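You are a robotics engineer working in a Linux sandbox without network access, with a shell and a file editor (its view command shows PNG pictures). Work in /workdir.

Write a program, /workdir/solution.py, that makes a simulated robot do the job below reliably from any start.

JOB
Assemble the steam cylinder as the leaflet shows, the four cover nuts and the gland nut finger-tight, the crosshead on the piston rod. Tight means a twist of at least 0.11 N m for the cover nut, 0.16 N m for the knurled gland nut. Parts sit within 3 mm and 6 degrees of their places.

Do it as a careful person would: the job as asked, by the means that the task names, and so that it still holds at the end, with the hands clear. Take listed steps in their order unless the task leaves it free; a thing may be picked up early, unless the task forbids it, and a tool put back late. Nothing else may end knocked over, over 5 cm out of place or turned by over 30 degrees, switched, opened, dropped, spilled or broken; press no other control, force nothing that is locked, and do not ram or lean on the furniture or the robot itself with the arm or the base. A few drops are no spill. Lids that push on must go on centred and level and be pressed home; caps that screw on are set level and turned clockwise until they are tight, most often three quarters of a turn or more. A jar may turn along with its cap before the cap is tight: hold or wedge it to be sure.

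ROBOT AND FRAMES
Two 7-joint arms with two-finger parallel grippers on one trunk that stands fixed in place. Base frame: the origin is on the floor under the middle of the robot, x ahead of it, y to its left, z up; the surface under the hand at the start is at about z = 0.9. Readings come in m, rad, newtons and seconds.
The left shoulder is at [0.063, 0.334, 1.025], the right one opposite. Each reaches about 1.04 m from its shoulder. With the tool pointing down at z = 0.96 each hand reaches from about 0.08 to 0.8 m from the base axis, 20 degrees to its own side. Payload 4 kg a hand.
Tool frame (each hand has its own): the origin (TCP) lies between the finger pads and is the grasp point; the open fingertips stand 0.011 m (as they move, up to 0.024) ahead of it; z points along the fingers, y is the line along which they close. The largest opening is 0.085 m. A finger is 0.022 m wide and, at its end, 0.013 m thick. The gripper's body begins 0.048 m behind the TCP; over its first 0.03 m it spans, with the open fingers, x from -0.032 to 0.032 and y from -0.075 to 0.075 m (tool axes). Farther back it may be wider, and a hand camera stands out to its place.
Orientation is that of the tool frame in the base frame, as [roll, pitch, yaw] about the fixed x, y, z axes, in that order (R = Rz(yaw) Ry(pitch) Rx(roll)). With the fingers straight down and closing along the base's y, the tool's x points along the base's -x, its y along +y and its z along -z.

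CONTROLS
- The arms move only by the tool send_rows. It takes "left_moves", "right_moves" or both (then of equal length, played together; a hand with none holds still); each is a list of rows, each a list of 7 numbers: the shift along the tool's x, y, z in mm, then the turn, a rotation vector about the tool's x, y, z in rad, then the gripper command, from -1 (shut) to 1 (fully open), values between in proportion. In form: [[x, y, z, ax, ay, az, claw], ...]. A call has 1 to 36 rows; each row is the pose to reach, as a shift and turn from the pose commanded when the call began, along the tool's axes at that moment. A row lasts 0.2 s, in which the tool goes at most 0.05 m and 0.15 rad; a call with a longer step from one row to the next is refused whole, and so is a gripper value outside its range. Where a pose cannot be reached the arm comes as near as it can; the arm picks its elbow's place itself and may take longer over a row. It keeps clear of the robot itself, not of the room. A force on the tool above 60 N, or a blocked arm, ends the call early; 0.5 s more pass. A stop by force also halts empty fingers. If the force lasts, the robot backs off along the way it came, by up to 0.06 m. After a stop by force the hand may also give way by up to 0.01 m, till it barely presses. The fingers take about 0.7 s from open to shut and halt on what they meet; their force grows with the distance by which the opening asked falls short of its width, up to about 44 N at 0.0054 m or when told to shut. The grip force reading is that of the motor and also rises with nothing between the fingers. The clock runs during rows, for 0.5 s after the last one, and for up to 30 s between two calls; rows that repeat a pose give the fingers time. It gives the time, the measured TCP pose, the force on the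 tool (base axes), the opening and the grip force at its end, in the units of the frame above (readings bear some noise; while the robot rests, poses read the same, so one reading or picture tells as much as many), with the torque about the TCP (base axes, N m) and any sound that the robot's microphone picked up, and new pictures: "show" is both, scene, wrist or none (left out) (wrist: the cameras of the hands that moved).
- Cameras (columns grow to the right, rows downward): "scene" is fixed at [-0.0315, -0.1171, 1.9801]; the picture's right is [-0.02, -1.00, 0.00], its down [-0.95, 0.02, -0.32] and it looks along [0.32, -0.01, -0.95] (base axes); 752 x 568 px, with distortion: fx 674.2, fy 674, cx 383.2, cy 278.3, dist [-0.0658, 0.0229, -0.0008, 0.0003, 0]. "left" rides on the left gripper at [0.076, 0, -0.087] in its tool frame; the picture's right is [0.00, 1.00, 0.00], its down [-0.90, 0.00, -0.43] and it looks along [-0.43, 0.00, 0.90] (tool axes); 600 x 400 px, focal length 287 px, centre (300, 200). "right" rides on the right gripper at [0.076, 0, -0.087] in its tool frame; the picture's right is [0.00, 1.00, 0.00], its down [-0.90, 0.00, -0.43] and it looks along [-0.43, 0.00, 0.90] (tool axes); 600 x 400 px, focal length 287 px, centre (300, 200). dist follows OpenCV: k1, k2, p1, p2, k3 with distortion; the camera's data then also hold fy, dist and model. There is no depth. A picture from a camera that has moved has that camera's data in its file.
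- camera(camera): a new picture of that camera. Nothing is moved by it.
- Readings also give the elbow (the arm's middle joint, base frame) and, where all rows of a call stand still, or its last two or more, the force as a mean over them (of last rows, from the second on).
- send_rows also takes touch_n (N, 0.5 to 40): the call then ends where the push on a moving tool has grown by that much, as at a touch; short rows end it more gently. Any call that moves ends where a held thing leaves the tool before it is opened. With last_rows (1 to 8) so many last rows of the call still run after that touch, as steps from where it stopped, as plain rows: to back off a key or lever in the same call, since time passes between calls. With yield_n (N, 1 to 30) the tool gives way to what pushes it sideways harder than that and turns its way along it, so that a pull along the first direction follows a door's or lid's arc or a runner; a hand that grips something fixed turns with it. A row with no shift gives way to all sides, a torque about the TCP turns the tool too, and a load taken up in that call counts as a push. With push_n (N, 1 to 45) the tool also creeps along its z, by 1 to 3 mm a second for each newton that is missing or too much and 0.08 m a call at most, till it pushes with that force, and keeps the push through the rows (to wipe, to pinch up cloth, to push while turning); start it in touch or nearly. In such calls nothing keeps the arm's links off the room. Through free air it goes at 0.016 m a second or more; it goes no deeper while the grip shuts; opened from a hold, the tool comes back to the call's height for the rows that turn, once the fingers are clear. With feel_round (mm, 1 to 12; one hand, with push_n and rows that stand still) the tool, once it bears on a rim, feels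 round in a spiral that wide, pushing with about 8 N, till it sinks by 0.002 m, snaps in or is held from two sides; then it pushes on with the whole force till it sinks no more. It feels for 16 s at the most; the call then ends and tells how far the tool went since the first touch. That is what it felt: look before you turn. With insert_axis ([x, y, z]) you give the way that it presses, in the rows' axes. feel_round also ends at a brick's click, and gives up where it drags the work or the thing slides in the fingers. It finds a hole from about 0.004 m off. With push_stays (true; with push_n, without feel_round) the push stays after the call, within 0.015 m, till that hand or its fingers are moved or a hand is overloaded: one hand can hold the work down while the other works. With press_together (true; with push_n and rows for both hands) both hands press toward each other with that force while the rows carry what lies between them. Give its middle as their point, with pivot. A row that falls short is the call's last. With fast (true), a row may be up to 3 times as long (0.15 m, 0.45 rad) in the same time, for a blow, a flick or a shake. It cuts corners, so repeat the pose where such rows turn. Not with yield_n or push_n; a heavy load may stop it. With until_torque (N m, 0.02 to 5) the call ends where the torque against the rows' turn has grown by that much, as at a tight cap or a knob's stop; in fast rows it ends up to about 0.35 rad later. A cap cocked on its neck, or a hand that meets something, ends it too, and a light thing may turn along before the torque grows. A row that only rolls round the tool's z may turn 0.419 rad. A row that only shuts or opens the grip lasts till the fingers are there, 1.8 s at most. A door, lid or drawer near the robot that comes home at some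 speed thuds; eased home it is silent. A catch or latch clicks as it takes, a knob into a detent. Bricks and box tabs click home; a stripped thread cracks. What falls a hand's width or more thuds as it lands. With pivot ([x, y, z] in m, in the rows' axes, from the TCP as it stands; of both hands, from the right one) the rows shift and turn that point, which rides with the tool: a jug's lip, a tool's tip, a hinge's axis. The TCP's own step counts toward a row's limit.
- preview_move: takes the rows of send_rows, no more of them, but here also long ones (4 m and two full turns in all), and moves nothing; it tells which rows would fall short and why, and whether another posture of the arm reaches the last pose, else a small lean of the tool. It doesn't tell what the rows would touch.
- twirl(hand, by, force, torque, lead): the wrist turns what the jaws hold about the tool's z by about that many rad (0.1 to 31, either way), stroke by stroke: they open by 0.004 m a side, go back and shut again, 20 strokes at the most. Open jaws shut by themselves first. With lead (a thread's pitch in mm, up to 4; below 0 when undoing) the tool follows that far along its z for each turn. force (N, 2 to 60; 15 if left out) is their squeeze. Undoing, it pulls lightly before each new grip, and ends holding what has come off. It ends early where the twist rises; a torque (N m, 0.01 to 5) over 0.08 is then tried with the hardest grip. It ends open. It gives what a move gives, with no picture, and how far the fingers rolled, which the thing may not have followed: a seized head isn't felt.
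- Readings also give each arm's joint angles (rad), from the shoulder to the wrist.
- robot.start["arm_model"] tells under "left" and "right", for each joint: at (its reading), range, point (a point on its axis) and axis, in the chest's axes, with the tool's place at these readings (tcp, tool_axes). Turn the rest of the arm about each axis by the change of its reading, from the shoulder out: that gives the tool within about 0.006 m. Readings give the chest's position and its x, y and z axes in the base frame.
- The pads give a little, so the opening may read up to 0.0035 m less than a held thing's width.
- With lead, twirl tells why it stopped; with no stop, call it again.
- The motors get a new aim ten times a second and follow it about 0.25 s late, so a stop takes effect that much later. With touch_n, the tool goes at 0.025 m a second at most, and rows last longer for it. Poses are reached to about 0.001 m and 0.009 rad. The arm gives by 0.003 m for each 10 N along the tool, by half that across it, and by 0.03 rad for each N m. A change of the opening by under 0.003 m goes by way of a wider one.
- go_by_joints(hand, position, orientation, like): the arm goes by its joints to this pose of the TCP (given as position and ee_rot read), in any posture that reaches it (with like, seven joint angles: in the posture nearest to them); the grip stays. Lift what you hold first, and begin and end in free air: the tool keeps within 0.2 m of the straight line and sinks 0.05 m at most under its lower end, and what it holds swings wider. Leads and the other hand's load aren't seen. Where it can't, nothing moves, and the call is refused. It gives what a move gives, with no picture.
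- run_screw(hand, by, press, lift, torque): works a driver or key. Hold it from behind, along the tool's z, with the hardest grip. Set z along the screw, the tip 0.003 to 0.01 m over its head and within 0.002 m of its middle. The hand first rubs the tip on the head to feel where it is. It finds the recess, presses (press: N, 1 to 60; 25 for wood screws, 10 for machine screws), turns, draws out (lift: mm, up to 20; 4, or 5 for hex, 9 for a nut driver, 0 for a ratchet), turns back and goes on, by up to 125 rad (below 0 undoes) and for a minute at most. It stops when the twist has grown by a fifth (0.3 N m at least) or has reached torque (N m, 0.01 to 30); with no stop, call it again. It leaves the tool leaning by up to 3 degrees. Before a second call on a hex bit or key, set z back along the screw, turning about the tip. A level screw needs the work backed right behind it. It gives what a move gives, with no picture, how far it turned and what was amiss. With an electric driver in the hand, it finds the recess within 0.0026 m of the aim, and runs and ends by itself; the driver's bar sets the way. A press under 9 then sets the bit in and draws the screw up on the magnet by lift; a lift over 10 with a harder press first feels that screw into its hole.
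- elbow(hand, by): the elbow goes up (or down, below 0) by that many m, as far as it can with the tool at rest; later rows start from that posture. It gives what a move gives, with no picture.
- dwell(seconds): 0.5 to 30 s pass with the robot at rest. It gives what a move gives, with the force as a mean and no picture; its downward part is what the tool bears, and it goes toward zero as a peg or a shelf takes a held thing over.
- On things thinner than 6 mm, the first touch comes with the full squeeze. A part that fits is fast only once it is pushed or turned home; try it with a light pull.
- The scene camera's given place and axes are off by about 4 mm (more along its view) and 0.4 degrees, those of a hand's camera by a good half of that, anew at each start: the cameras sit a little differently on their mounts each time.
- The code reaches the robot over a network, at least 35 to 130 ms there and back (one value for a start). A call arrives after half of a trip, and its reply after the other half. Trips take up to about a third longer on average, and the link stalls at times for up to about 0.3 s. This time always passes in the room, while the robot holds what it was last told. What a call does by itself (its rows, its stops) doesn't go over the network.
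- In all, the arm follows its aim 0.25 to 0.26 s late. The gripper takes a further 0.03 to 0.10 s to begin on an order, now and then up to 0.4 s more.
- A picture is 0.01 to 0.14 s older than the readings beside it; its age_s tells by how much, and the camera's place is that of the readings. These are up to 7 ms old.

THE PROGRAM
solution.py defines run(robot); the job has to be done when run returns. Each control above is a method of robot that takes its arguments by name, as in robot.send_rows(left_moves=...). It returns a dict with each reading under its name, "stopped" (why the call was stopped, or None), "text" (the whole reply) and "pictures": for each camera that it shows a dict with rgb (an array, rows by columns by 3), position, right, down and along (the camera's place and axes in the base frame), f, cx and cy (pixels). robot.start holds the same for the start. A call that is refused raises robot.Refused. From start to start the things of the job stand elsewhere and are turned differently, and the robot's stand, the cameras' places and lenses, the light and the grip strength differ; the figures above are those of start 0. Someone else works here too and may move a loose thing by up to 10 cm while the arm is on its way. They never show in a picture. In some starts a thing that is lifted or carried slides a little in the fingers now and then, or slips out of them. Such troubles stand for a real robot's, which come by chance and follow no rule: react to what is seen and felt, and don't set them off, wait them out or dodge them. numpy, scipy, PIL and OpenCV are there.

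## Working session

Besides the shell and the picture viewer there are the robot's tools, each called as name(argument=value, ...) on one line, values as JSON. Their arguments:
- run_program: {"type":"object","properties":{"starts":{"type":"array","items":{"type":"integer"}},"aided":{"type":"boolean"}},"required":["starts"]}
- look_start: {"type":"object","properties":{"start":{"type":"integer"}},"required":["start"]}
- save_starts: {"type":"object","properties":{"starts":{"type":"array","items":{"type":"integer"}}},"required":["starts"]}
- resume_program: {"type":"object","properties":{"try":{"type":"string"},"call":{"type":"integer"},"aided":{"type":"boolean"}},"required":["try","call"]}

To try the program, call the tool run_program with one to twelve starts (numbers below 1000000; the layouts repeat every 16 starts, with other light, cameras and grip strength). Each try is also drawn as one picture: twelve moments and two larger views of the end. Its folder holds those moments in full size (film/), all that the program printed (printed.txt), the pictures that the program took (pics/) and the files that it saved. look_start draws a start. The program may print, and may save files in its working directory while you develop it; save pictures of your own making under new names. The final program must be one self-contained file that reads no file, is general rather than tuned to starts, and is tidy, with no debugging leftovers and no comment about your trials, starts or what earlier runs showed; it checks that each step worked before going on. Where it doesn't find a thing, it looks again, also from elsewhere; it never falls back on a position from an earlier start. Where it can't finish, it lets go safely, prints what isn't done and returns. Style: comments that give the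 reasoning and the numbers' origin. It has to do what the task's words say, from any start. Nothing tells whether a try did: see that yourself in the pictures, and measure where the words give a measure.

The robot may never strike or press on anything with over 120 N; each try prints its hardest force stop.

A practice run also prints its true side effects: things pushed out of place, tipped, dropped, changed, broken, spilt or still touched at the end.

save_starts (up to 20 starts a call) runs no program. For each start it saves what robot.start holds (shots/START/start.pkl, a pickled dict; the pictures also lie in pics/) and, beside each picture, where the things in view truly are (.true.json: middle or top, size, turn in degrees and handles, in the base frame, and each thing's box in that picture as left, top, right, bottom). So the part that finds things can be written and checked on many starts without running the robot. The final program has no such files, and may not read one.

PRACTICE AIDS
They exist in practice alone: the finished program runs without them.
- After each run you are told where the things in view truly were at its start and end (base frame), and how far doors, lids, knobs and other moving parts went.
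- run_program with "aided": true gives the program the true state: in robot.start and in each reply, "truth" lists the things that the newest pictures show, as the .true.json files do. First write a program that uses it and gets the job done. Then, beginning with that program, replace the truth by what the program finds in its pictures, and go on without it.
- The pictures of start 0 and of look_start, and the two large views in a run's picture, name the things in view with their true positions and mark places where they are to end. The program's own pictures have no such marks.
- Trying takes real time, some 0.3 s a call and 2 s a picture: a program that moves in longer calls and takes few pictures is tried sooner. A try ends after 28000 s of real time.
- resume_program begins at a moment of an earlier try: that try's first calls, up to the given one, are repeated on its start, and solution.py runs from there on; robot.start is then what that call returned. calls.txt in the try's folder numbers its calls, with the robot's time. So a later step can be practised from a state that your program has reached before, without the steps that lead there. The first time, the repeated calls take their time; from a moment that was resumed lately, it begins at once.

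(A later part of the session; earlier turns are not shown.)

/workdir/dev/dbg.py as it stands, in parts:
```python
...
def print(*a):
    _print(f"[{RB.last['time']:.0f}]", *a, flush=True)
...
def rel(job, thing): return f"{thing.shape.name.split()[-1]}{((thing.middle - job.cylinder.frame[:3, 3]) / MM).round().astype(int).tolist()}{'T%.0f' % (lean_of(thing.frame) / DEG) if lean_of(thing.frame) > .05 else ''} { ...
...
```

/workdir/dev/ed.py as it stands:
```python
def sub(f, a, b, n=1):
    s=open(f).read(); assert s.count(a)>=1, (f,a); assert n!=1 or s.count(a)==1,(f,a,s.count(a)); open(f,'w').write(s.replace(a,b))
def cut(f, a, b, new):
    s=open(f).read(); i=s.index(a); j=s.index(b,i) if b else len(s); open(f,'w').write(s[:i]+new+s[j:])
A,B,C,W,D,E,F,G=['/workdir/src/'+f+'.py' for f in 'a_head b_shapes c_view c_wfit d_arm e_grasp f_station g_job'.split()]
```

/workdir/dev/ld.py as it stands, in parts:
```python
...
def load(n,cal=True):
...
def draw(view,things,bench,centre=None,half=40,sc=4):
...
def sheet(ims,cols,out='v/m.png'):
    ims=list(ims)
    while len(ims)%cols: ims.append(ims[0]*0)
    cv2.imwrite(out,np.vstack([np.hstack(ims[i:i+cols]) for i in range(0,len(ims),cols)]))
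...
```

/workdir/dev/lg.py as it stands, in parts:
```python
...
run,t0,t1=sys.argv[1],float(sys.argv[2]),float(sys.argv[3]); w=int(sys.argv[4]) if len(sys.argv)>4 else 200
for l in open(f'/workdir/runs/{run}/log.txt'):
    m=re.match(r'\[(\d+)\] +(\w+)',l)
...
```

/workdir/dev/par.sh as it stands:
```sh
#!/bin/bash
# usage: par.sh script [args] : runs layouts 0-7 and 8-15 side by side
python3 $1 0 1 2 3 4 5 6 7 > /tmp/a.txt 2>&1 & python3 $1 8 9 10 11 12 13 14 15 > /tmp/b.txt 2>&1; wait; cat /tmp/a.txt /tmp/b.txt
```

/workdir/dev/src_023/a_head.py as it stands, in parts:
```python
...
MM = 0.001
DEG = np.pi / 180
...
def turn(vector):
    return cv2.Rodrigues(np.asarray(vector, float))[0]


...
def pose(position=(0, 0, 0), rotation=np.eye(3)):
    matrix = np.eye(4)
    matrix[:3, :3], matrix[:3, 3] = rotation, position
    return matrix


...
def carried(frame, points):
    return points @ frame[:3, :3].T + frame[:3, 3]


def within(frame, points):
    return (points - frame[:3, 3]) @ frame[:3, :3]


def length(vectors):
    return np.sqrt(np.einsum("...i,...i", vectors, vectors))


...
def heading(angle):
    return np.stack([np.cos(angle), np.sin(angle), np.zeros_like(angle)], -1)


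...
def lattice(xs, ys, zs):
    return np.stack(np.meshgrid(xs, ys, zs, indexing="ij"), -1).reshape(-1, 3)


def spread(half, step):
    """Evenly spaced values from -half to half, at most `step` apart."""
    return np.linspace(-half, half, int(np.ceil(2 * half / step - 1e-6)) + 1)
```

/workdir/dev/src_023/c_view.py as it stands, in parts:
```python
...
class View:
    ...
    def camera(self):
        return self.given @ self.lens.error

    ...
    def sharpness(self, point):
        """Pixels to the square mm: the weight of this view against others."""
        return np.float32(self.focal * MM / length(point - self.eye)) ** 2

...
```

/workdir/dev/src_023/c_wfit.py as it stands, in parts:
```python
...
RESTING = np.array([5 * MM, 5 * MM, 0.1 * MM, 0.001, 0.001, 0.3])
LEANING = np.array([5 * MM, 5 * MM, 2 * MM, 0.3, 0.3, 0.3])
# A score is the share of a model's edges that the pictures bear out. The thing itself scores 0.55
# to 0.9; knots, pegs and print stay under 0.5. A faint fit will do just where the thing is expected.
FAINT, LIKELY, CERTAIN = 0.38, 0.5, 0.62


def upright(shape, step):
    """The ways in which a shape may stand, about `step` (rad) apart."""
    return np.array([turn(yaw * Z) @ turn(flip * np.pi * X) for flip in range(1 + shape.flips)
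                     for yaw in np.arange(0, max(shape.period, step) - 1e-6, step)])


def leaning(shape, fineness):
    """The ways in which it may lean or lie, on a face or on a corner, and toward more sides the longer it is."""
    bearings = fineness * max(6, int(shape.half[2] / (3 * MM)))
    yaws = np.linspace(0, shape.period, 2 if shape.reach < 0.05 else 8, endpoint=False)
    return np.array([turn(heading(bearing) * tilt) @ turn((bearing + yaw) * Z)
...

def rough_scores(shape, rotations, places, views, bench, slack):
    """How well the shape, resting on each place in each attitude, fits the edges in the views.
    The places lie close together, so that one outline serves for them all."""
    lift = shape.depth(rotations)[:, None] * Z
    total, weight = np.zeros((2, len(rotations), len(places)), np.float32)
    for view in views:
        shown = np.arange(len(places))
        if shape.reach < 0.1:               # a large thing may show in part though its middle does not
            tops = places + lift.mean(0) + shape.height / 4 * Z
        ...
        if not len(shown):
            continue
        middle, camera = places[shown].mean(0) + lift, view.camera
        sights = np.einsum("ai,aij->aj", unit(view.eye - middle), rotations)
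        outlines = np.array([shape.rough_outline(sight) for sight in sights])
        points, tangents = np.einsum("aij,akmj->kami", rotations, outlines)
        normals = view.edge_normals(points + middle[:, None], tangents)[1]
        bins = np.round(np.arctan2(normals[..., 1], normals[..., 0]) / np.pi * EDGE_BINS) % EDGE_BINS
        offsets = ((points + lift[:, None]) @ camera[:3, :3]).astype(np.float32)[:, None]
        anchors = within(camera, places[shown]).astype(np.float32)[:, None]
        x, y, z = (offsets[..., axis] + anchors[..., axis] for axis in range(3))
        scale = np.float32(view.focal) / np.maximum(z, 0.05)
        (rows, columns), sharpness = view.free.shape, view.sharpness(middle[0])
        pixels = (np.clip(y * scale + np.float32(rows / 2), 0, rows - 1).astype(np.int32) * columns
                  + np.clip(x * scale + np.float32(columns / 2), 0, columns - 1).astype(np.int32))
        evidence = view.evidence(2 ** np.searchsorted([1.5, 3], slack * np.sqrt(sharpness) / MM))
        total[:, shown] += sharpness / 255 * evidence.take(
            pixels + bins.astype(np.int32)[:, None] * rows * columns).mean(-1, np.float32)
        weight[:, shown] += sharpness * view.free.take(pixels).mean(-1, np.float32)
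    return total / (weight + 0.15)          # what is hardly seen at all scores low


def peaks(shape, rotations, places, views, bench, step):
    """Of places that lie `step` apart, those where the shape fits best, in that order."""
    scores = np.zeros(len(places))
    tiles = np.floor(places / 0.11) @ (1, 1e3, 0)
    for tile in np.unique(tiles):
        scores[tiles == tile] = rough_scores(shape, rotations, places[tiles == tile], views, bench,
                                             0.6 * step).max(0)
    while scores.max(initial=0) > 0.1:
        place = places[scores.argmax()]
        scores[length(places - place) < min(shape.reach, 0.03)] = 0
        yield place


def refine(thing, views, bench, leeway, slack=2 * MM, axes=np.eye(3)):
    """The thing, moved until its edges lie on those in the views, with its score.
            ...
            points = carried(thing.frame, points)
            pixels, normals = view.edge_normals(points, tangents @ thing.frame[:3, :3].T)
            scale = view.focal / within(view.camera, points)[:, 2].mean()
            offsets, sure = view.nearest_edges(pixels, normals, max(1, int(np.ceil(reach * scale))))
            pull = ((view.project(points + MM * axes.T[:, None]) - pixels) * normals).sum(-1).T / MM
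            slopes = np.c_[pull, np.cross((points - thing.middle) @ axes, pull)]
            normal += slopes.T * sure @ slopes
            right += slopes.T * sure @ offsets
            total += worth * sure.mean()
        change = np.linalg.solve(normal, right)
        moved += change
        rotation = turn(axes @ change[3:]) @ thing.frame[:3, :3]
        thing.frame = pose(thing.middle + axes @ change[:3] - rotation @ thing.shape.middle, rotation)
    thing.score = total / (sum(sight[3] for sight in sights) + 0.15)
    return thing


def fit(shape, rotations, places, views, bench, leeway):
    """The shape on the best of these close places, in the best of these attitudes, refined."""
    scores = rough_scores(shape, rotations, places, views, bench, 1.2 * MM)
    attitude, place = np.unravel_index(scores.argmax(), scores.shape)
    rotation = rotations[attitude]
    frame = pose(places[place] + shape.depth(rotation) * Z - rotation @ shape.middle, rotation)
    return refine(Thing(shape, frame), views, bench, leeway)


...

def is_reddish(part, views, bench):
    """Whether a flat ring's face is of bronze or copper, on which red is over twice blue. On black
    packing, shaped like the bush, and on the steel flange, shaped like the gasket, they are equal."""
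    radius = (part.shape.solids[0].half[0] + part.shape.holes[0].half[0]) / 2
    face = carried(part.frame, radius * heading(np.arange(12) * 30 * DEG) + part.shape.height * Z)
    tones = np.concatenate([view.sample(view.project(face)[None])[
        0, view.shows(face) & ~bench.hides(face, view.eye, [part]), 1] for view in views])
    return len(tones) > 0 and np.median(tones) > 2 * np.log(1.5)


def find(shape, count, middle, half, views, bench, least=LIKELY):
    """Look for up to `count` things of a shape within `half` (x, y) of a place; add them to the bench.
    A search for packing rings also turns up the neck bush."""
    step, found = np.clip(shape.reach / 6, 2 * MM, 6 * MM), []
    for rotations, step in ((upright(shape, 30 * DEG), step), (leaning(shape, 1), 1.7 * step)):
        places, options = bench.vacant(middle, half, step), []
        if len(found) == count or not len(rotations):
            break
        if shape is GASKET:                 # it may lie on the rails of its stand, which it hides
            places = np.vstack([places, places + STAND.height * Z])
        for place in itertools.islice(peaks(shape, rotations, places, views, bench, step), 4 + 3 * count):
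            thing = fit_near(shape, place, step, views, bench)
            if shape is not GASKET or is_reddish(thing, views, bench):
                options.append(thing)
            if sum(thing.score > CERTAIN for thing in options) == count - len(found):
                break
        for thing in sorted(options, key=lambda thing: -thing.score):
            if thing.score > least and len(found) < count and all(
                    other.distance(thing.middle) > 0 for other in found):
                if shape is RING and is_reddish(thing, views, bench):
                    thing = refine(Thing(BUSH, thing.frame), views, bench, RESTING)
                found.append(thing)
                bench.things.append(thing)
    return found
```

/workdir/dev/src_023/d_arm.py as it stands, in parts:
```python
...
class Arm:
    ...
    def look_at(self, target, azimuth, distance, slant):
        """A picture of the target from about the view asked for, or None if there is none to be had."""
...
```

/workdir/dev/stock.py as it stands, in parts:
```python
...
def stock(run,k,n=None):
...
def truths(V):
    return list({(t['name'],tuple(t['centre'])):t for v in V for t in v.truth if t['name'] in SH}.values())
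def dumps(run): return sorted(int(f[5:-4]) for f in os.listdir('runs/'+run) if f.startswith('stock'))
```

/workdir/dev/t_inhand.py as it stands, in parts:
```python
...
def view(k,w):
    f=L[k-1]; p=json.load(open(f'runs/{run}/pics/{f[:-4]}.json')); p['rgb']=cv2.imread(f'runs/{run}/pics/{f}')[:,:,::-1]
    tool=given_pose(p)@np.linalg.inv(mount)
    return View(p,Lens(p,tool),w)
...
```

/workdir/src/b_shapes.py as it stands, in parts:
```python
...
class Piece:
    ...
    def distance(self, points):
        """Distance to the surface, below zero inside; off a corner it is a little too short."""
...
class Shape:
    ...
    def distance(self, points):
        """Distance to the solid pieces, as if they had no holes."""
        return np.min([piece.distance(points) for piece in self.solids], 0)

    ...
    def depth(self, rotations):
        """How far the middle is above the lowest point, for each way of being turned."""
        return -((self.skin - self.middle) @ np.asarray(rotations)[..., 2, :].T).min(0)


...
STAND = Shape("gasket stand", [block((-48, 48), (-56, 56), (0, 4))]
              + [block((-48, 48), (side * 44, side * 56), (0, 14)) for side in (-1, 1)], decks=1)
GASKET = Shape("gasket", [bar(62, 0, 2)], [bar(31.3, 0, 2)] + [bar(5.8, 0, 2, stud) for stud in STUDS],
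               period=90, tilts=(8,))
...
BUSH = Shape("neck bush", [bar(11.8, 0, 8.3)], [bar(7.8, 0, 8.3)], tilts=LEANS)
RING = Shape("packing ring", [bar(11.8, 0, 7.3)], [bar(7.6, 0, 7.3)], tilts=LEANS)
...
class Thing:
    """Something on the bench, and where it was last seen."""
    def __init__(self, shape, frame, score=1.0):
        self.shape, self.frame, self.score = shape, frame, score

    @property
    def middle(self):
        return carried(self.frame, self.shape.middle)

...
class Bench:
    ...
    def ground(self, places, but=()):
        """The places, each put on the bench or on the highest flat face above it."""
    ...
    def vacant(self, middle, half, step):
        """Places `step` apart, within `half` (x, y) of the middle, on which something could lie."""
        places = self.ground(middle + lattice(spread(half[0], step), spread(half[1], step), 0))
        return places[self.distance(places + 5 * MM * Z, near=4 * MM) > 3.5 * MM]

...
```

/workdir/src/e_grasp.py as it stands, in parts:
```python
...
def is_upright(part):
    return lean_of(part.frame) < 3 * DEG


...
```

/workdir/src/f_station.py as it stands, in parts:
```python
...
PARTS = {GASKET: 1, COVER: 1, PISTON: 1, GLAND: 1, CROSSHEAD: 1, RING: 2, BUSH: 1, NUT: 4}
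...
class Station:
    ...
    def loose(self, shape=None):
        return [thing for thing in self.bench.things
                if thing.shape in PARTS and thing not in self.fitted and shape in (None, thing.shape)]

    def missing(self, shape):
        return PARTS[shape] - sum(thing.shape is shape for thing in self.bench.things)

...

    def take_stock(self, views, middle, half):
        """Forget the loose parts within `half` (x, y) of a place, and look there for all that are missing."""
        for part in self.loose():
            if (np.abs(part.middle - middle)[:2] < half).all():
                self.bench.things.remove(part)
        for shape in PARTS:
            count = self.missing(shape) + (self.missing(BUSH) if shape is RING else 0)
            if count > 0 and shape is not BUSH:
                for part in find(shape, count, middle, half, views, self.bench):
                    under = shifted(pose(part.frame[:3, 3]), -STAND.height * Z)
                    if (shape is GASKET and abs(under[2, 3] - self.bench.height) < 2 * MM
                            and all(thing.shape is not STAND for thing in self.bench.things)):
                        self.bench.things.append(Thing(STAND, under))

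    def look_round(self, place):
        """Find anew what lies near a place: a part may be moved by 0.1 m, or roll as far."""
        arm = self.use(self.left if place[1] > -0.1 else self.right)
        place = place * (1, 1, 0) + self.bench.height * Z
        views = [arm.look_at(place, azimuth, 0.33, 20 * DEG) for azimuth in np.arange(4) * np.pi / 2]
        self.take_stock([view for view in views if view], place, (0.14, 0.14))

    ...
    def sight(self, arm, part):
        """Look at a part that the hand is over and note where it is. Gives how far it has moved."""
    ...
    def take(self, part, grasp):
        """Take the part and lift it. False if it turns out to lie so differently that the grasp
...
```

```bash
cd /workdir; ls /tmp/feat*.pkl; python3 -c "
import pickle,glob,numpy as np
O=sum([pickle.load(open(f,'rb')) for f in glob.glob('/tmp/feat*.pkl')],[])
for k in 'TG':
  for src in (6,7):
    F=np.array([o[src] for o in O if o[0]==k],float)
    print(k,src,len(F))
    for i,n in enumerate(['mean','e2','e3']): print('  ',n,np.percentile(F[:,i],[0,2,5,10,25,50,75,90,95,98,100]).round(2))
for o in sorted([o for o in O if o[0]=='T'],key=lambda o:o[6][2])[:14]: print(o[1:6],np.round(o[6],2))
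"; cat dev/t_plan.py
```

```text
/tmp/feat026_start13.pkl
/tmp/feat026_start9.pkl
T 6 120
   mean [0.24 0.32 0.51 0.58 0.64 0.7  0.76 0.82 0.87 0.88 0.88]
   e2 [0.12 0.21 0.46 0.53 0.6  0.67 0.73 0.8  0.86 0.87 0.87]
   e3 [0.1  0.18 0.4  0.54 0.61 0.67 0.73 0.79 0.86 0.87 0.88]
T 7 120
   mean [0.01 0.02 0.02 0.03 0.04 0.07 0.11 0.67 0.7  0.82 0.86]
   e2 [0.01 0.01 0.01 0.01 0.02 0.04 0.07 0.64 0.65 0.79 0.84]
   e3 [0.01 0.01 0.01 0.01 0.02 0.04 0.07 0.64 0.66 0.8  0.83]
G 6 250
   mean [0.35 0.37 0.39 0.41 0.43 0.47 0.53 0.57 0.62 0.69 0.78]
   e2 [0.   0.01 0.01 0.02 0.05 0.08 0.14 0.24 0.33 0.48 0.72]
   e3 [0.05 0.06 0.07 0.09 0.11 0.14 0.19 0.27 0.33 0.48 0.74]
G 7 250
   mean [0.02 0.05 0.11 0.17 0.22 0.28 0.33 0.37 0.41 0.43 0.66]
   e2 [0.   0.02 0.03 0.04 0.06 0.08 0.11 0.16 0.2  0.23 0.28]
   e3 [0.   0.02 0.04 0.06 0.07 0.1  0.13 0.17 0.19 0.23 0.28]
('026_start13', 38, 'nut[11, 60, 204]T31', 'cover nut', np.float64(30.95985943245878)) [0.31 0.12 0.1  5.39 2.  ]
('026_start13', 38, 'nut[44, 42, 201]T41', 'cover nut', np.float64(40.70981210005908)) [0.24 0.16 0.17 5.84 2.  ]
('026_start13', 38, 'nut[60, 73, 198]T31', 'cover nut', np.float64(30.81463981152005)) [0.29 0.2  0.18 4.9  2.  ]
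('026_start13', 38, 'nut[29, 92, 199]T44', 'cover nut', np.float64(44.17565362635749)) [0.33 0.22 0.19 5.   2.  ]
('026_start13', 421, 'nut[-18, 41, 125]T18', 'gland nut', np.float64(18.238470343711448)) [0.45 0.36 0.36 1.07 2.  ]
('026_start9', 89, 'nut[-28, -20, 122]T79', 'cover nut', np.float64(79.08797582692998)) [0.54 0.46 0.39 3.8  2.  ]
('026_start9', 85, 'nut[-27, -20, 120]T90', 'cover nut', np.float64(89.92934170695985)) [0.46 0.43 0.4  3.59 2.  ]
('026_start9', 81, 'nut[-28, -20, 122]T98', 'cover nut', np.float64(97.9447456690867)) [0.53 0.46 0.45 6.28 4.  ]
('026_start9', 141, 'nut[-36, -234, 7]T27', 'cover nut', np.float64(27.45731974184854)) [0.51 0.46 0.46 2.06 3.  ]
('026_start9', 77, 'nut[-27, -20, 121]T90', 'cover nut', np.float64(90.01839708538512)) [0.51 0.48 0.48 6.94 4.  ]
('026_start9', 93, 'nut[-28, -20, 121]T91', 'cover nut', np.float64(91.3140119698048)) [0.53 0.47 0.49 5.18 3.  ]
('026_start9', 116, 'nut[-36, -235, 7]T23', 'cover nut', np.float64(23.222568795519962)) [0.54 0.49 0.5  2.67 4.  ]
('026_start9', 89, 'crosshead[-118, -84, 27]T0', 'crosshead', np.float64(0.01812435545686486)) [0.6  0.54 0.54 2.67 4.  ]
('026_start9', 65, 'nut[-35, -234, 7]T19', 'cover nut', np.float64(19.49128944069364)) [0.58 0.54 0.56 2.17 3.  ]
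# plan coverage: each part of each layout, grasp + route from park, + set-down plan
exec(open('/workdir/dev/t_why.py').read().split("if __name__")[0])
def job_of(n):
    r=Fake(n); j=Assembly(r); b=j.bench
    b.things=[Thing(ALL[nm],f) for nm,f in pickle.load(open(f'data/{n}/things.pkl','rb'))]
    j.cylinder=b.things[0]; b.things+=[Thing(s,j.cylinder.frame) for s in BYSTANDERS if all(t.shape is not s for t in b.things)]
    r.elbow=lambda **k: dict(r.r)
    for a in j.arms[::-1]: a.unfold(); a.park()
    return j
def rel(j,p): return f"{p.shape.name.split()[-1]}{((p.middle-j.cylinder.frame[:3,3])/MM).round().astype(int).tolist()}T{lean_of(p.frame)/DEG:.0f}"
def fake_take(j,part,g):
    arm=j.use(g.arm); arm.opening=g.pinch.opening
    if not arm.travel(backed(g.tool,HOVER)): return False
    arm.opening=g.pinch.width; arm.grip(g.pinch.width)
    arm.held=Thing(part.shape,np.linalg.inv(g.tool)@part.frame); arm.pinch,arm.held_width,arm.source=g.pinch,arm.width,part; j.bench.things.remove(part); return True
def move(j,part,out,force=False):
    for k in range(4):
        g=best_grasp([j.left],part,j.bench,only_square=True)
        if g and g.cost<=7.5 and not force: return part,g
        force=False
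        g=best_grasp(j.arms,part,j.bench)
        if g is None or (g.cost>18 and part.shape.reach<.02):
            pl=(drags(j.arms,part,j.bench,j.chance) or [None])[0]
            out.append(f'{rel(j,part)} DRAG {g and round(g.cost)} '+('NOPLAN' if not pl else f'{pl[0].side} '+('' if j.use(pl[0]).route(backed(pl[1],HOVER)) else 'NOROUTE'))); return None,None
        s=f'{rel(j,part)} {g.arm.side[0]}{g.cost:.0f}'
        if not fake_take(j,part,g): out.append(s+' NOROUTE'); return None,None
        try: part=j.set_down(g.arm)
        except Hopeless: out.append(s+' NOSPOT'); g.arm.held=None; return None,None
        out.append(s+'>'+rel(j,part))
    out.append('LOOP'); return None,None
if __name__=='__main__':
  for n in map(int,sys.argv[1:]):
    t=time.time(); j=job_of(n); out=[]
    for sh in (GASKET,PISTON,None,COVER,NUT,NUT,NUT,NUT,BUSH,RING,RING,GLAND,CROSSHEAD):
        if sh is None:
            j.bench.headroom=.9+CROSSHEAD.height+.015
            cov=Bench()
            for p in sorted(j.loose(),key=lambda p:-length(p.middle-j.cylinder.middle)):
                cov.things=j.bench.things+[Thing(COVER,j.seat(COVER_SEAT))]
                if p.shape is not COVER and length((p.middle-j.cylinder.middle)[:2])<.16:
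                    g=best_grasp([j.left],p,cov,only_square=True)
                    if g is None or g.cost>5:
                        if move(j,p,out,True)[0] is None and p in j.bench.things: j.bench.things.remove(p)
            continue
        if not j.loose(sh): continue
        part,g=move(j,j.locate(sh),out)
        if part is None:
            continue
        if not fake_take(j,part,g): out.append(rel(j,part)+' NOROUTE'); j.bench.things.remove(part); continue
        h={GASKET:FLANGE,PISTON:BORE_BOTTOM,COVER:COVER_SEAT}.get(sh,.14); gate=STUD_TOP if sh in(GASKET,PISTON) else ROD_TOP
        j.sight_held=lambda *a:True
        try: seat=j.bring([j.seat(h,yaw=y*np.pi/2) for y in range(4)],gate)
        except Trouble as e: out.append(str(e))
        j.left.held=None; j.left.withdraw(.03)
        if sh in(GASKET,PISTON,COVER): p=Thing(sh,seat); j.bench.things.append(p); j.fitted.append(p)
    print(n,round(time.time()-t),'s',round(j.left.robot.r['time']),' | '.join(out),flush=True)
```

```bash
cd /workdir; for r in runs/01[2-9]* runs/02[0-2]* ; do if [ -f $r/log.txt ]; then grep -H -B3 -A3 -i "slipped\|left the tool\|leaves the tool\|slid" $r/log.txt | grep -v "slide gate" | grep -i -B2 -A2 "slipped" | cut -c1-260 | sed 's/runs\///; s/\/log.txt//' ; fi; done | head -90
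```

```text
019_start8-[1354] sight nut[-140, -493, 7] 0.71 pic 97 moved 0.05 true-est [1.5 0.8 0.7] tilt 0 dyaw 0 z 0.9
019_start8:[1361]    call 790 send_rows right {} stopped in row 6 (right hand): the held thing left the tool; the commanded pose is now the measured one F [ 0.8 -0.2 -0.2]
019_start8:[1361] TROUBLE the gland nut has slipped out of the fingers pic 97 call 790
019_start8-[1376]    call 799 go_by_joints right {}  F [ 0.4 -0.7  0.4]
019_start8-[1380] stock crosshead[-113, -308, 34] 0.70 nut[-139, -501, 7] 0.81 missing []
```

```bash
cd /workdir; for r in runs/0[12]* ; do case $r in runs/023*|runs/026*) continue;; esac; grep -H -i "slipped\|left the tool\|shifted or tipped" $r/printed.txt $r/log.txt 2>/dev/null | cut -c1-220 | sed 's/runs\///' ; done | head -60; ls runs/021_start0
```

```text
019_start8/printed.txt:[221] trying again: the left arm was stopped on its way: stopped in row 8 (left hand): the held thing left the tool; the commanded pose is now the measured one
019_start8/printed.txt:[1361] trying again: the gland nut has slipped out of the fingers
019_start8/log.txt:[221]    call 113 send_rows left {} stopped in row 8 (left hand): the held thing left the tool; the commanded pose is now the measured one F [-1.2 -0.3 -0.8]
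019_start8/log.txt:[221] TROUBLE the left arm was stopped on its way: stopped in row 8 (left hand): the held thing left the tool; the commanded pose is now the measured one pic 30 call 113
019_start8/log.txt:[1361]    call 790 send_rows right {} stopped in row 6 (right hand): the held thing left the tool; the commanded pose is now the measured one F [ 0.8 -0.2 -0.2]
019_start8/log.txt:[1361] TROUBLE the gland nut has slipped out of the fingers pic 97 call 790
020_start9/printed.txt:[248] trying again: the neck bush has shifted or tipped in the fingers
020_start9/printed.txt:[384] trying again: the left arm was stopped on its way: stopped in row 15 (left hand): the held thing left the tool; the commanded pose is now the measured one
020_start9/printed.txt:[667] trying again: the cover nut has shifted or tipped in the fingers
020_start9/log.txt:[246] TROUBLE the neck bush has shifted or tipped in the fingers pic 31 call 119 keys 
020_start9/log.txt:[384]    call 184 send_rows left {} row 15 the held thing left the tool F [-0.3  0.2 -0.7] at [ 373.7  248.6 1127.5]
020_start9/log.txt:[384] TROUBLE the left arm was stopped on its way: stopped in row 15 (left hand): the held thing left the tool; the commanded pose is now the measured one pic 42 call 184 keys ['stopped', 'text', 
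020_start9/log.txt:[665] TROUBLE the cover nut has shifted or tipped in the fingers pic 58 call 361 keys 
021_start10/printed.txt:[337] trying again: the left arm was stopped on its way: stopped in row 13 (left hand): the held thing left the tool; the commanded pose is now the measured one
021_start10/log.txt:[337]    call 160 send_rows left {} row 13 the held thing left the tool F [ 0.1 -0.2  0.7] at [ 455.5  232.1 1126.7]
021_start10/log.txt:[337] TROUBLE the left arm was stopped on its way: stopped in row 13 (left hand): the held thing left the tool; the commanded pose is now the measured one pic 43 call 160
021_start2/printed.txt:[1583] trying again: the crosshead has shifted or tipped in the fingers
021_start2/log.txt:[1583] TROUBLE the crosshead has shifted or tipped in the fingers pic 103 call 920
021_start5/printed.txt:[158] trying again: the left arm was stopped on its way: stopped in row 11 (left hand): the held thing left the tool; the commanded pose is now the measured one
021_start5/log.txt:[158]    call 81 send_rows left {} row 11 the held thing left the tool F [ 0.2  0.  -0.2] at [ 458.3   83.1 1175.9]
021_start5/log.txt:[158] TROUBLE the left arm was stopped on its way: stopped in row 11 (left hand): the held thing left the tool; the commanded pose is now the measured one pic 26 call 81
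calls.txt
film.png
log.txt
printed.txt
solution.py
```

```bash
cd /workdir; grep -H "hand met" runs/026_*/log.txt | cut -c1-140; grep -h -B4 "hand met" runs/026_start*/log.txt | cut -c1-240 | head -24
```

```text
runs/026_start13/log.txt:[3890] TROUBLE the hand met something on its way to the crosshead pic 417 call 1701
runs/026_start13/log.txt:[3926] TROUBLE the hand met something on its way to the crosshead pic 422 call 1715
runs/026_start13/log.txt:[3962] TROUBLE the hand met something on its way to the crosshead pic 427 call 1731
runs/026_start13/log.txt:[4000] TROUBLE the hand met something on its way to the crosshead pic 432 call 1749
runs/026_start13/log.txt:[4038] TROUBLE the hand met something on its way to the crosshead pic 437 call 1765
runs/026_start13/log.txt:[4076] TROUBLE the hand met something on its way to the crosshead pic 442 call 1782
runs/026_start13/log.txt:[4114] TROUBLE the hand met something on its way to the crosshead pic 447 call 1800
runs/026_start9/log.txt:[313] TROUBLE the hand met something on its way to the back cover pic 36 call 151
[3885] took False 34.90
[3885] take crosshead[-151, 168, 12]T100 0.49 left cost 15.08 lean 47.06 cpu 618.03
[3887] sight crosshead[-151, 168, 12]T98 0.49 pic 417 moved 1.08 true-est [-10.3 -12.5   1.4] tilt 90 dyaw 0 z 0.9
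[3890]    call 1701 send_rows left {'touch_n': 6} row 10 TOUCH F [1.7 0.7 0.6] at [248.3 190.6 949.9]
[3890] TROUBLE the hand met something on its way to the crosshead pic 417 call 1701
[3914] stock 421 crosshead[-162, 157, 12]T89 0.74 missing [] UNSEEN [('cover nut', [46, 17, 121], 90), ('knurled gland nut', [-19, 41, 128], 20)] GHOST []
[3914] take crosshead[-162, 157, 12]T89 0.74 left cost 14.74 lean 43.95 cpu 622.64
[3923] sight crosshead[-163, 155, 13]T90 0.78 pic 422 moved 2.77 true-est [1.5 0.9 0.4] tilt 90 dyaw 1 z 0.9
[3926]    call 1715 send_rows left {'touch_n': 6} row 10 TOUCH F [-0.8 -0.7  1.1] at [249.6 193.1 950.1]
[3926] TROUBLE the hand met something on its way to the crosshead pic 422 call 1715
[3950] stock 426 crosshead[-163, 155, 13]T89 0.71 missing [] UNSEEN [('cover nut', [46, 17, 121], 90), ('knurled gland nut', [-19, 41, 128], 20)] GHOST []
[3950] take crosshead[-163, 155, 13]T89 0.71 left cost 13.76 lean 44.23 cpu 627.36
[3959] sight crosshead[-164, 154, 13]T90 0.79 pic 427 moved 1.98 true-est [0.8 0.5 0.1] tilt 90 dyaw 1 z 0.9
[3962]    call 1731 send_rows left {'touch_n': 6} row 10 TOUCH F [-0.3 -0.5  0.7] at [250.1 194.2 950.1]
[3962] TROUBLE the hand met something on its way to the crosshead pic 427 call 1731
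[3988] stock 431 crosshead[-154, 165, 13]T93 0.59 missing [] UNSEEN [('crosshead', [-164, 154, 13], 90), ('cover nut', [46, 17, 121], 90), ('knurled gland nut', [-19, 41, 128], 20)] GHOST ['crosshead[-154, 165, 13]T93 0.59']
[3988] take crosshead[-154, 165, 13]T93 0.59 left cost 14.66 lean 47.72 cpu 632.03
[3997] sight crosshead[-153, 166, 13]T98 0.47 pic 432 moved 3.94 true-est [-10.7 -12.1  -0.2] tilt 90 dyaw 1 z 0.9
[4000]    call 1749 send_rows left {'touch_n': 6} row 11 TOUCH F [ 0.1 -1.   0.1] at [245.5 189.4 949.3]
[4000] TROUBLE the hand met something on its way to the crosshead pic 432 call 1749
[4026] stock 436 crosshead[-163, 155, 13]T88 0.75 missing [] UNSEEN [('cover nut', [46, 17, 121], 90), ('knurled gland nut', [-19, 41, 128], 20)] GHOST []
[4026] take crosshead[-163, 155, 13]T88 0.75 left cost 13.95 lean 35.92 cpu 636.97
[4035] sight crosshead[-164, 154, 13]T90 0.78 pic 437 moved 1.84 true-est [ 0.4 -0.1  0.2] tilt 90 dyaw 1 z 0.9
[4038]    call 1765 send_rows left {'touch_n': 6} row 11 TOUCH F [-1.   0.9  1.3] at [246.  188.6 950.9]
```

```bash
cd /workdir; cp -r src dev/src_026; cat > /tmp/e.py <<'EOF'
exec(open('/workdir/dev/ed.py').read())
sub(W,'''# A score is the share of a model's edges that the pictures bear out. The thing itself scores 0.55
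# to 0.9; knots, pegs and print stay under 0.5. A faint fit will do just where the thing is expected.
FAINT, LIKELY, CERTAIN = 0.38, 0.5, 0.62
''','''# A score is the share of a model's edges that the pictures bear out. The thing itself scores 0.5
# to 0.9; knots, pegs and print stay under 0.4. A faint fit will do just where the thing is expected.
FAINT, LIKELY, CERTAIN = 0.33, 0.43, 0.58


def support(shape, normals, sure):
    """The score in one view, from how sure each edge point is (rows) in each of some fits (columns).
    It is taken across the direction in which it is least, so that a straight edge of something else
    counts for nothing. Only a fixture, which may show in part, is scored by all its edges alike."""
    if shape.reach > 0.1:
        return sure.mean(-2, np.float32)
    weights = (heading(np.arange(6) * 30 * DEG)[:, :2] @ np.swapaxes(normals, -1, -2)) ** 2
    weights /= weights.sum(-1, keepdims=True) + 0.01
    return (weights.astype(np.float32) @ sure.astype(np.float32)).min(-2)
''')
cut(W,'''        offsets = ((points + lift[:, None]) @ camera''','''    return total / (weight + 0.15)''','''        offsets = ((points + lift[:, None]) @ camera[:3, :3]).astype(np.float32)[:, :, None]
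        anchors = within(camera, places[shown]).astype(np.float32)
        x, y, z = (offsets[..., axis] + anchors[:, axis].copy() for axis in range(3))
        scale = np.float32(view.focal) / np.maximum(z, 0.05)
        (rows, columns), sharpness = view.free.shape, view.sharpness(middle[0])
        pixels = (np.clip(y * scale + np.float32(rows / 2), 0, rows - 1).astype(np.int32) * columns
                  + np.clip(x * scale + np.float32(columns / 2), 0, columns - 1).astype(np.int32))
        evidence = view.evidence(2 ** np.searchsorted([1.5, 3], slack * np.sqrt(sharpness) / MM))
        total[:, shown] += sharpness / 255 * support(
            shape, normals, evidence.take(pixels + bins.astype(np.int32)[..., None] * rows * columns))
        weight[:, shown] += sharpness * view.free.take(pixels).mean(1, np.float32)
''')
sub(W,'''            total += worth * sure.mean()
''','''            total += worth * support(thing.shape, normals, sure[:, None])[0]
''')
sub(W,'''    thing.score = total / (sum(sight[3] for sight in sights) + 0.15)
''','''    thing.shown = sum(sight[3] for sight in sights)
    thing.score = total / (thing.shown + 0.15)
''')
sub(W,"while scores.max(initial=0) > 0.1:","while scores.max(initial=0) > 0.05:")
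sub(B,'''        self.shape, self.frame, self.score = shape, frame, score
''','''        self.shape, self.frame, self.score = shape, frame, score
        self.shown = 0.0        # how well the pictures showed it: their pixels to the square mm
''')
EOF
python3 /tmp/e.py; cat dev/t_why.py | head -20; time dev/par.sh dev/t_all.py
```

```text
exec(open('/workdir/dev/ld.py').read())
sys.path.insert(0,'dev'); from fake import Fake
ALL={s.name:s for s in(CYLINDER,LEAFLET,BOARD,*BYSTANDERS,STAND,GASKET,PISTON,COVER,NUT,BUSH,RING,GLAND,CROSSHEAD)}
np.set_printoptions(precision=0,suppress=True)
def setup(n):
    r=Fake(n); b=Bench(); L,R=Arm(r,'left',b),Arm(r,'right',b)
    b.things=[Thing(ALL[nm],f) for nm,f in pickle.load(open(f'data/{n}/things.pkl','rb'))]
    return b,L,R,b.things[0].frame
if __name__=='__main__':
  for n,at in ((11,(32,-71)),(13,(63,-81)),(13,(35,67))):
    b,L,R,C=setup(n); p=min(b.things[5:],key=lambda p:length((p.middle-C[:3,3])[:2]/MM-at))
    b.things=b.things[:5]+[p]; print('==',n,at,p.shape.name,[t.shape.name for t in b.things[:5]],L.limits)
    res=[]
    for arm in (L,R):
        for g in attitudes(arm,p):
            cloud=hand_points(g.pinch.opening,g.pinch.width)
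            best=None
            for v in variants(g):
                pts=carried(v.tool,cloud[:,:3]); d=b.distance(pts,[p])-cloud[:,3]; k=d.argmin()
                if best is None or d[k]>best[0]: best=(d[k],arm.side,round(180-lean_of(g.tool)/DEG),(g.tool[:3,2]*100),(g.tool[:3,0]*100),cloud[k,:3]/MM,(pts[k]-C[:3,3])/MM,round(v.cost))
 0 | 0.84 | 0.72 | 0.69 | 0.77 | 0.68 | 0.85 0.79 0.73 | 0.73 0.70 0.69 0.66 21 332
 1 | 0.84 | 0.73 | 0.70 | 0.73 | 0.65 | 0.87 0.87 0.80 | 0.70 0.65 0.63 0.60 17 378
 2 | 0.80 | 0.65 | 0.64 | 0.73 | 0.56 | 0.79 0.76 0.72 | 0.68 0.67 0.58 0.46 26 378
 3 | 0.83 | 0.69 | 0.65 | 0.72 | 0.62 | 0.84 0.77 0.73 | 0.71 0.68 0.63 0.60 14 402
 4 | 0.85 | 0.71 | 0.57 | 0.73 | 0.72 | 0.90 0.86 0.79 | 0.73 0.70 0.67 0.66 16 402
 5 | 0.84 | 0.70 | 0.65 | 0.75 | 0.76 | 0.89 0.82 0.79 | 0.73 0.71 0.68 0.66 14 402
 6 | 0.84 | 0.72 | 0.65 | 0.75 | 0.61 | 0.83 0.83 0.75 | 0.67 0.66 0.65 0.64 18 402
 7 | 0.84 | 0.70 | 0.66 | 0.72 | 0.63 | 0.84 0.82 0.72 | 0.73 0.65 0.58 0.57 23 402
 8 | 0.85 | 0.73 | 0.73 | 0.75 | 0.72 | 0.89 0.88 0.77 | 0.74 0.70 0.68 0.63 20 331
 9 | 0.76 | 0.59 | 0.51 | 0.74 | 0.66 | 0.73 0.70 0.65 | 0.64 0.63 0.54 0.53 25 373
10 | 0.79 | 0.68 | 0.61 | 0.76 | 0.66 | 0.87 0.84 0.76 | 0.72 0.71 0.70 0.58 20 386
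11 | 0.81 | 0.67 | 0.58 | 0.75 | 0.70 | 0.81 0.80 0.79 | 0.71 0.66 0.65 0.64 14 396
12 | 0.80 | 0.68 | 0.64 | 0.77 | 0.71 | 0.83 0.80 0.81 | 0.74 0.73 0.69 0.68 16 398
13 | 0.84 | 0.74 | 0.70 | 0.76 | 0.70 | 0.85 0.84 0.80 | 0.71 0.70 0.66 0.64 16 398
14 | 0.82 | 0.69 | 0.58 | 0.74 | 0.70 | 0.78 0.74 0.77 | 0.69 0.68 0.62 0.61 21 398
15 | 0.85 | 0.73 | 0.69 | 0.73 | 0.56 | 0.82 0.82 0.78 | 0.74 0.72 0.70 0.69 21 399
real	3m0.067s
user	5m45.088s
sys	0m3.089s
```

```bash
cd /workdir; cat > /tmp/e.py <<'EOF'
exec(open('/workdir/dev/ed.py').read())
sub(W,"FAINT, LIKELY, CERTAIN = 0.33, 0.43, 0.58","FAINT, LIKELY, CERTAIN = 0.32, 0.41, 0.58")
sub(W,'''def rough_scores(''','''def tumbled(shape, step):
    """All the ways in which it may be turned, about `step` (rad) apart."""
    def round_to(end, step):
        return np.linspace(0, end, max(1, int(np.ceil(end / step))), endpoint=False)

    most = np.pi / 2 * (1 + shape.flips)
    return np.array([turn(heading(bearing) * tilt) @ turn(yaw * Z) for tilt in [*round_to(most, step), most]
                     for bearing in round_to(2 * np.pi, step / (np.sin(tilt) + 1e-6))
                     for yaw in round_to(shape.period, step)])


def rough_scores(''')
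cut(W,'''    scores = np.zeros(len(places))
    tiles''','''    while scores.max(initial=0)''','''    scores = np.zeros(len(places))
    tiles = np.floor(places / 0.11) @ (1, 1e3, 0)
    for tile in (tiles == tile for tile in np.unique(tiles)):
        for some in np.array_split(rotations, 1 + len(rotations) * tile.sum() // 100000):   # to save memory
            scores[tile] = np.maximum(scores[tile], rough_scores(
                shape, some, places[tile], views, bench, 0.6 * step).max(0))
''')
cut(W,'''def fit(shape''','''def is_reddish''','''def fit(shape, rotations, places, views, bench, leeway, slack=2 * MM):
    """The shape on the best of these close places, in the best of these attitudes, refined."""
    scores = np.vstack([rough_scores(shape, some, places, views, bench, 0.6 * slack)
                        for some in np.array_split(rotations, 1 + len(rotations) * len(places) // 100000)])
    attitude, place = np.unravel_index(scores.argmax(), scores.shape)
    rotation = rotations[attitude]
    frame = pose(places[place] + shape.depth(rotation) * Z - rotation @ shape.middle, rotation)
    return refine(Thing(shape, frame), views, bench, leeway, slack)


def fit_near(shape, place, half, views, bench):
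    """The best fit within `half` of a place: standing, or else leaning if that is clearly better."""
    places = place + lattice(spread(half, max(MM, half / 8)), spread(half, max(MM, half / 8)), 0)
    thing = fit(shape, upright(shape, min(10 * DEG, 6 * MM / shape.reach)), places, views, bench, RESTING)
    if thing.score > CERTAIN or not len(shape.tilts):
        return thing
    half = max(half, min(shape.reach / 2, 0.02))
    levels = np.unique(bench.ground(place + lattice(*[spread(shape.reach, shape.reach)] * 2, 0))[:, 2])
    levels = levels[np.abs(levels - place[2]) < 0.02]       # it may lean from a lower level on to a higher
    places = place * (1, 1, 0) + lattice(spread(half, half / 5), spread(half, half / 5), levels)
    tipped = fit(shape, leaning(shape, 2), places, views, bench, LEANING)
    return tipped if tipped.score > thing.score + 0.05 else thing


def fits_aloft(shape, tower, step, views, bench):
    """Fits of a shape that has fallen on the top of `tower` and may be caught there in any way."""
    half, angle = 0.06 + shape.reach / 2, 1.5 * step / shape.half.max()
    places = carried(tower.frame, lattice(spread(half, step), spread(half, step),
                                          np.arange(0.1 - 0.7 * shape.reach, 0.16, step)))
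    gaps = bench.distance(places, near=shape.reach)
    places = places[(gaps > -shape.half[0] / 2) & (gaps < 0.7 * shape.reach)]
    rims = np.vstack([points for piece in shape.solids for points, _ in piece.edges])
    for place in peaks(shape, tumbled(shape, angle), places, views, bench, step):
        thing = fit(shape, tumbled(shape, angle / 2), place + lattice(*[spread(step, step / 2)] * 3),
                    views, bench, CAUGHT, step / 2)
        thing = refine(thing, views, bench, CAUGHT)
        if np.mean(bench.distance(carried(thing.frame, rims)) < MM) > 0.6:
            thing.score = 0.0       # these are the edges of what is there already, such as a fitted nut
        yield thing


''')
sub(W,'''# A score is''','''CAUGHT = np.array([5 * MM, 5 * MM, 5 * MM, 0.3, 0.3, 0.3])
# A score is''')
cut(W,'''def find(shape''',None,'''def searches(shape, middle, half, views, bench, tower):
    """Series of fits, the most promising first: of the shape standing, then leaning, then aloft."""
    step = np.clip(shape.reach / 6, 2 * MM, 6 * MM)
    for rotations, step in ((upright(shape, 30 * DEG), step), (leaning(shape, 1), 1.7 * step)):
        places = bench.vacant(middle, half, step)
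        if shape is GASKET:                 # it may lie on the rails of its stand, which it hides
            places = np.vstack([places, places + STAND.height * Z])
        if len(rotations):
            yield (fit_near(shape, place, step, views, bench)
                   for place in peaks(shape, rotations, places, views, bench, step))
    if tower:
        yield fits_aloft(shape, tower, step, views, bench)


def find(shape, count, middle, half, views, bench, least=LIKELY, tower=None):
    """Look for up to `count` things of a shape within `half` (x, y) of a place, and on top of a `tower`;
    add them to the bench. A search for packing rings also turns up the neck bush."""
    def distinct(things):
        kept = []
        for thing in sorted(things, key=lambda thing: -thing.score):
            if all(other.distance(thing.middle) > 0 for other in kept):
                kept.append(thing)
        return kept[:count]

    found = []
    for thing in itertools.chain.from_iterable(itertools.islice(fits, 3 + 3 * count) for fits in
                                               searches(shape, middle, half, views, bench, tower)):
        if thing.score > least and (shape is not GASKET or is_reddish(thing, views, bench)):
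            found = distinct(found + [thing])
        if len(found) == count and found[-1].score > max(CERTAIN - LIKELY + least, least):
            break
    for number, thing in enumerate(found):
        if shape is RING and is_reddish(thing, views, bench):
            found[number] = refine(Thing(BUSH, thing.frame), views, bench, RESTING)
    bench.things += found
    return found


''')
cut(F,'''    def take_stock(''','''                    under = shifted''','''    def take_stock(self, views, middle, half):
        """Check the loose parts that the views show, and look for all that are missing within `half` (x, y)
        of a place."""
        for part in self.loose():
            seen = refine(part, views, self.bench, RESTING if is_upright(part) else LEANING)
            if seen.shown > 0.8 and seen.score < max(part.score - 0.15, FAINT):
                self.bench.things.remove(part)
        tower = self.cylinder if (np.abs(self.cylinder.middle - middle)[:2] < np.add(half, 0.05)).all() else None
        for shape in PARTS:
            count = self.missing(shape) + (self.missing(BUSH) if shape is RING else 0)
            if count > 0 and shape is not BUSH:
                for part in find(shape, count, middle, half, views, self.bench, tower=tower):
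''')
sub(F,'''        place = place * (1, 1, 0) + self.bench.height * Z
        views = [arm.look_at(place, azimuth, 0.33, 20 * DEG) for azimuth in np.arange(4) * np.pi / 2]
''','''        doubted = [part for part in self.loose() if length(part.middle - place) < 0.005]
        place = place * (1, 1, 0) + self.bench.height * Z
        views = [arm.look_at(place, azimuth, 0.33, 20 * DEG) for azimuth in np.arange(4) * np.pi / 2]
        for part in doubted:
            self.bench.things.remove(part)
''')
EOF
python3 /tmp/e.py
cat > dev/t_replay.py <<'EOF'
exec(open('/workdir/dev/stock.py').read())
import resource
for run in sys.argv[1:]:
    seenk=set(); run,_,only=run.partition(':')
    for k in ([int(x) for x in only.split(',')] if only else dumps(run)):
        j,V,args=stock(run,k); b=j.bench; T=truths(V)
        key=(len(V)>6,tuple(sorted(tuple(np.round(np.array(t['centre'])/.01)) for t in T)))
        if key in seenk: continue
        seenk.add(key)
        def match(p,t): return SH[t['name']] is p.shape and length(p.middle-t['centre'])<(.005 if p.shape.reach<.05 else .015)
        for p in j.loose():
            p.score=.65
            if length((p.middle-args[0])[:2])<.005 or ((np.abs(p.middle-args[0])[:2]<args[1]).all() and not any(match(p,t) for t in T) and length((p.middle-j.cylinder.middle)[:2])<.12): b.things.remove(p)
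        old=j.loose(); t0=time.process_time(); j.take_stock(V,*args)
        new=[p for p in j.loose() if p not in old]; gone=[p for p in old if p not in j.loose()]
        def tr(p):
            m=[t for t in T if match(p,t)]; return f" ok(T{m[0]['tilt']} {length(p.middle-m[0]['centre'])/MM:.1f})" if m else ' GHOST'
        print(run[4:],k,len(V),f'{time.process_time()-t0:.0f}s','|'.join(f'{rel(j,p)} {p.score:.2f}'+tr(p) for p in new),
              *(['gone',[rel(j,p)+('!' if any(match(p,t) for t in T) else '') for p in gone]] if gone else []),
              *['UNSEEN %s%s T%d'%(t['name'],((t['centre']-j.cylinder.frame[:3,3])/MM).round().astype(int).tolist(),t['tilt']) for t in T if not any(match(p,t) for p in b.things)],flush=True)
print('MB',resource.getrusage(0).ru_maxrss//1024)
EOF
(timeout 560 python3 dev/t_replay.py 026_start13:421 026_start9:77,81,85,89,93 023_start104 > /tmp/a.txt 2>&1 &  timeout 560 python3 dev/t_replay.py 026_start11 > /tmp/b.txt 2>&1; wait); cat /tmp/a.txt /tmp/b.txt
```

```text
start13 421 4 7s crosshead[-161, 157, 13]T89 0.69 ok(T90 0.6) UNSEEN cover nut[46, 17, 121] T90 UNSEEN knurled gland nut[-19, 41, 128] T20
start9 77 4 12s nut[-27, -20, 121]T90 0.48 ok(T90 1.2)|nut[-70, -25, 19]T87 0.47 GHOST gone ['nut[-35, -235, 8]T17!'] UNSEEN cover nut[-36, -233, 8] T28
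start104 25 4 44s bush[32, 107, 4]T0 0.49 ok(T0 0.7) gone ['bush[32, 106, 4]T0!'] UNSEEN copper gasket[-53, 44, 90] T42
start104 38 13 59s  UNSEEN copper gasket[-53, 44, 90] T42
MB 378
start11 35 4 1s nut[128, -118, 4]T0 0.66 ok(T0 0.5)
start11 42 4 1s bush[41, -89, 4]T0 0.80 ok(T0 0.4)
start11 46 4 1s bush[66, -98, 4]T0 0.77 ok(T0 0.8)
start11 50 4 1s bush[94, -102, 4]T0 0.78 ok(T0 0.4)
start11 56 4 2s bush[84, -103, 4]T0 0.78 ok(T0 0.5)|nut[132, -120, 4]T0 0.58 ok(T0 0.4) gone ['nut[129, -119, 4]T0!']
start11 60 4 1s bush[109, -98, 4]T0 0.74 ok(T0 0.6)
start11 75 4 1s nut[-49, -32, 117]T0 0.71 ok(T0 0.5)
start11 85 4 7s ring[25, 107, 4]T0 0.83 ok(T0 0.7) gone ['bush[192, 160, 4]T0!'] UNSEEN neck bush[196, 158, 4] T0
start11 97 4 1s nut[-92, 19, 4]T0 0.70 ok(T0 0.6)
start11 111 4 2s bush[0, 36, 117]T0 0.82 ok(T0 0.6)|ring[127, 172, 3]T22 0.70 ok(T0 0.9) gone ['ring[127, 175, 4]T0!']
start11 121 4 7s ring[-1, 0, 145]T26 0.46 GHOST|nut[-6, -88, 4]T0 0.72 ok(T0 0.4) gone ['ring[127, 175, 4]T0!'] UNSEEN packing ring[127, 172, 4] T0
start11 135 4 7s  UNSEEN knurled gland nut[-368, -210, -138] T90
start11 163 13 14s  UNSEEN knurled gland nut[-368, -210, -138] T90
start11 196 4 14s nut[10, 90, 8]T90 0.53 ok(T90 0.3) UNSEEN knurled gland nut[-368, -210, -138] T90
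start11 200 4 6s nut[8, 106, 4]T0 0.70 ok(T0 0.5) UNSEEN knurled gland nut[-368, -210, -138] T90
start11 212 4 6s ring[-131, -45, 4]T0 0.83 ok(T0 0.6) UNSEEN knurled gland nut[-368, -210, -138] T90
start11 222 4 31s crosshead[100, 119, 21]T90 0.54 ok(T90 1.3) gone ['ring[127, 172, 4]T0', 'ring[72, 130, 4]T0'] UNSEEN packing ring[229, 218, 4] T180 UNSEEN packing ring[178, 220, 4] T0 UNSEEN knurled gland nut[-368, -210, -138] T90
start11 230 4 8s ring[169, 212, 4]T0 0.75 ok(T0 0.5) gone ['ring[127, 172, 4]T0'] UNSEEN packing ring[229, 218, 4] T180 UNSEEN crosshead[192, 232, 30] T19 UNSEEN knurled gland nut[-368, -210, -138] T90
start11 243 13 35s crosshead[209, 236, 17]T92 0.44 GHOST gone ['bush[-80, -120, 10]T71'] UNSEEN packing ring[229, 218, 4] T180 UNSEEN crosshead[192, 232, 30] T19 UNSEEN knurled gland nut[-368, -210, -138] T90
start11 276 4 33s nut[132, -120, 4]T0 0.65 ok(T0 0.4)|nut[24, -25, 121]T90 0.56 ok(T90 0.9) gone ['bush[135, -121, 4]T0', 'nut[257, 21, 9]T62'] UNSEEN packing ring[229, 218, 4] T180 UNSEEN crosshead[192, 232, 30] T19 UNSEEN knurled gland nut[-368, -210, -138] T90
start11 288 4 27s nut[23, -25, 121]T91 0.56 ok(T90 0.8)|nut[-68, 137, 9]T94 0.41 GHOST gone ['nut[257, 21, 9]T62'] UNSEEN packing ring[229, 218, 4] T180 UNSEEN crosshead[192, 232, 30] T19 UNSEEN cover nut[82, 231, 4] T0 UNSEEN knurled gland nut[-368, -210, -138] T90
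MB 381
```

```bash
cd /workdir; cat > /tmp/t1.py <<'EOF'
exec(open('/workdir/dev/stock.py').read())
j,V,args=stock('023_start104',25); b=j.bench
print([rel(j,t) for t in b.things])
F=list(itertools.islice(fits_aloft(GASKET,j.cylinder,10.2*MM,V,b),4))
for f in F: print(rel(j,f),f.score,is_reddish(f,V,b))
c=j.cylinder.frame[:3,3]+[-.053,.044,.09]
sheet([draw(v,F[:1],b,c,110,2) for v in V],4)
EOF
time python3 /tmp/t1.py
```

```text
['vice[-164, 440, 68]T0', 'dish[320, 166, 23]T0', 'stamp[279, -224, 41]T0', 'cylinder[0, 0, 63]T0', 'leaflet[96, -470, 133]T0', 'board[-100, -239, 6]T0', 'stand[-95, 180, 7]T0', 'cover[69, 274, 22]T0', 'piston[133, 0, 73]T0', 'nut[-141, -490, 7]T0', 'crosshead[-114, -306, 35]T0', 'ring[-107, -390, 4]T0', 'bush[32, 106, 4]T0', 'ring[-31, -477, 4]T0', 'nut[-119, -30, 4]T0', 'nut[-162, -24, 4]T0', 'nut[-81, -461, 4]T0', 'nut[-169, 66, 4]T0']
gasket[104, 24, 193]T42 0.0 False
gasket[83, 54, 194]T55 0.09304088280675289 False
gasket[111, 6, 185]T36 0.26960622606002393 False
gasket[4, 113, 206]T73 0.14268623317727203 False
real	0m24.560s
user	0m23.102s
sys	0m1.404s
```

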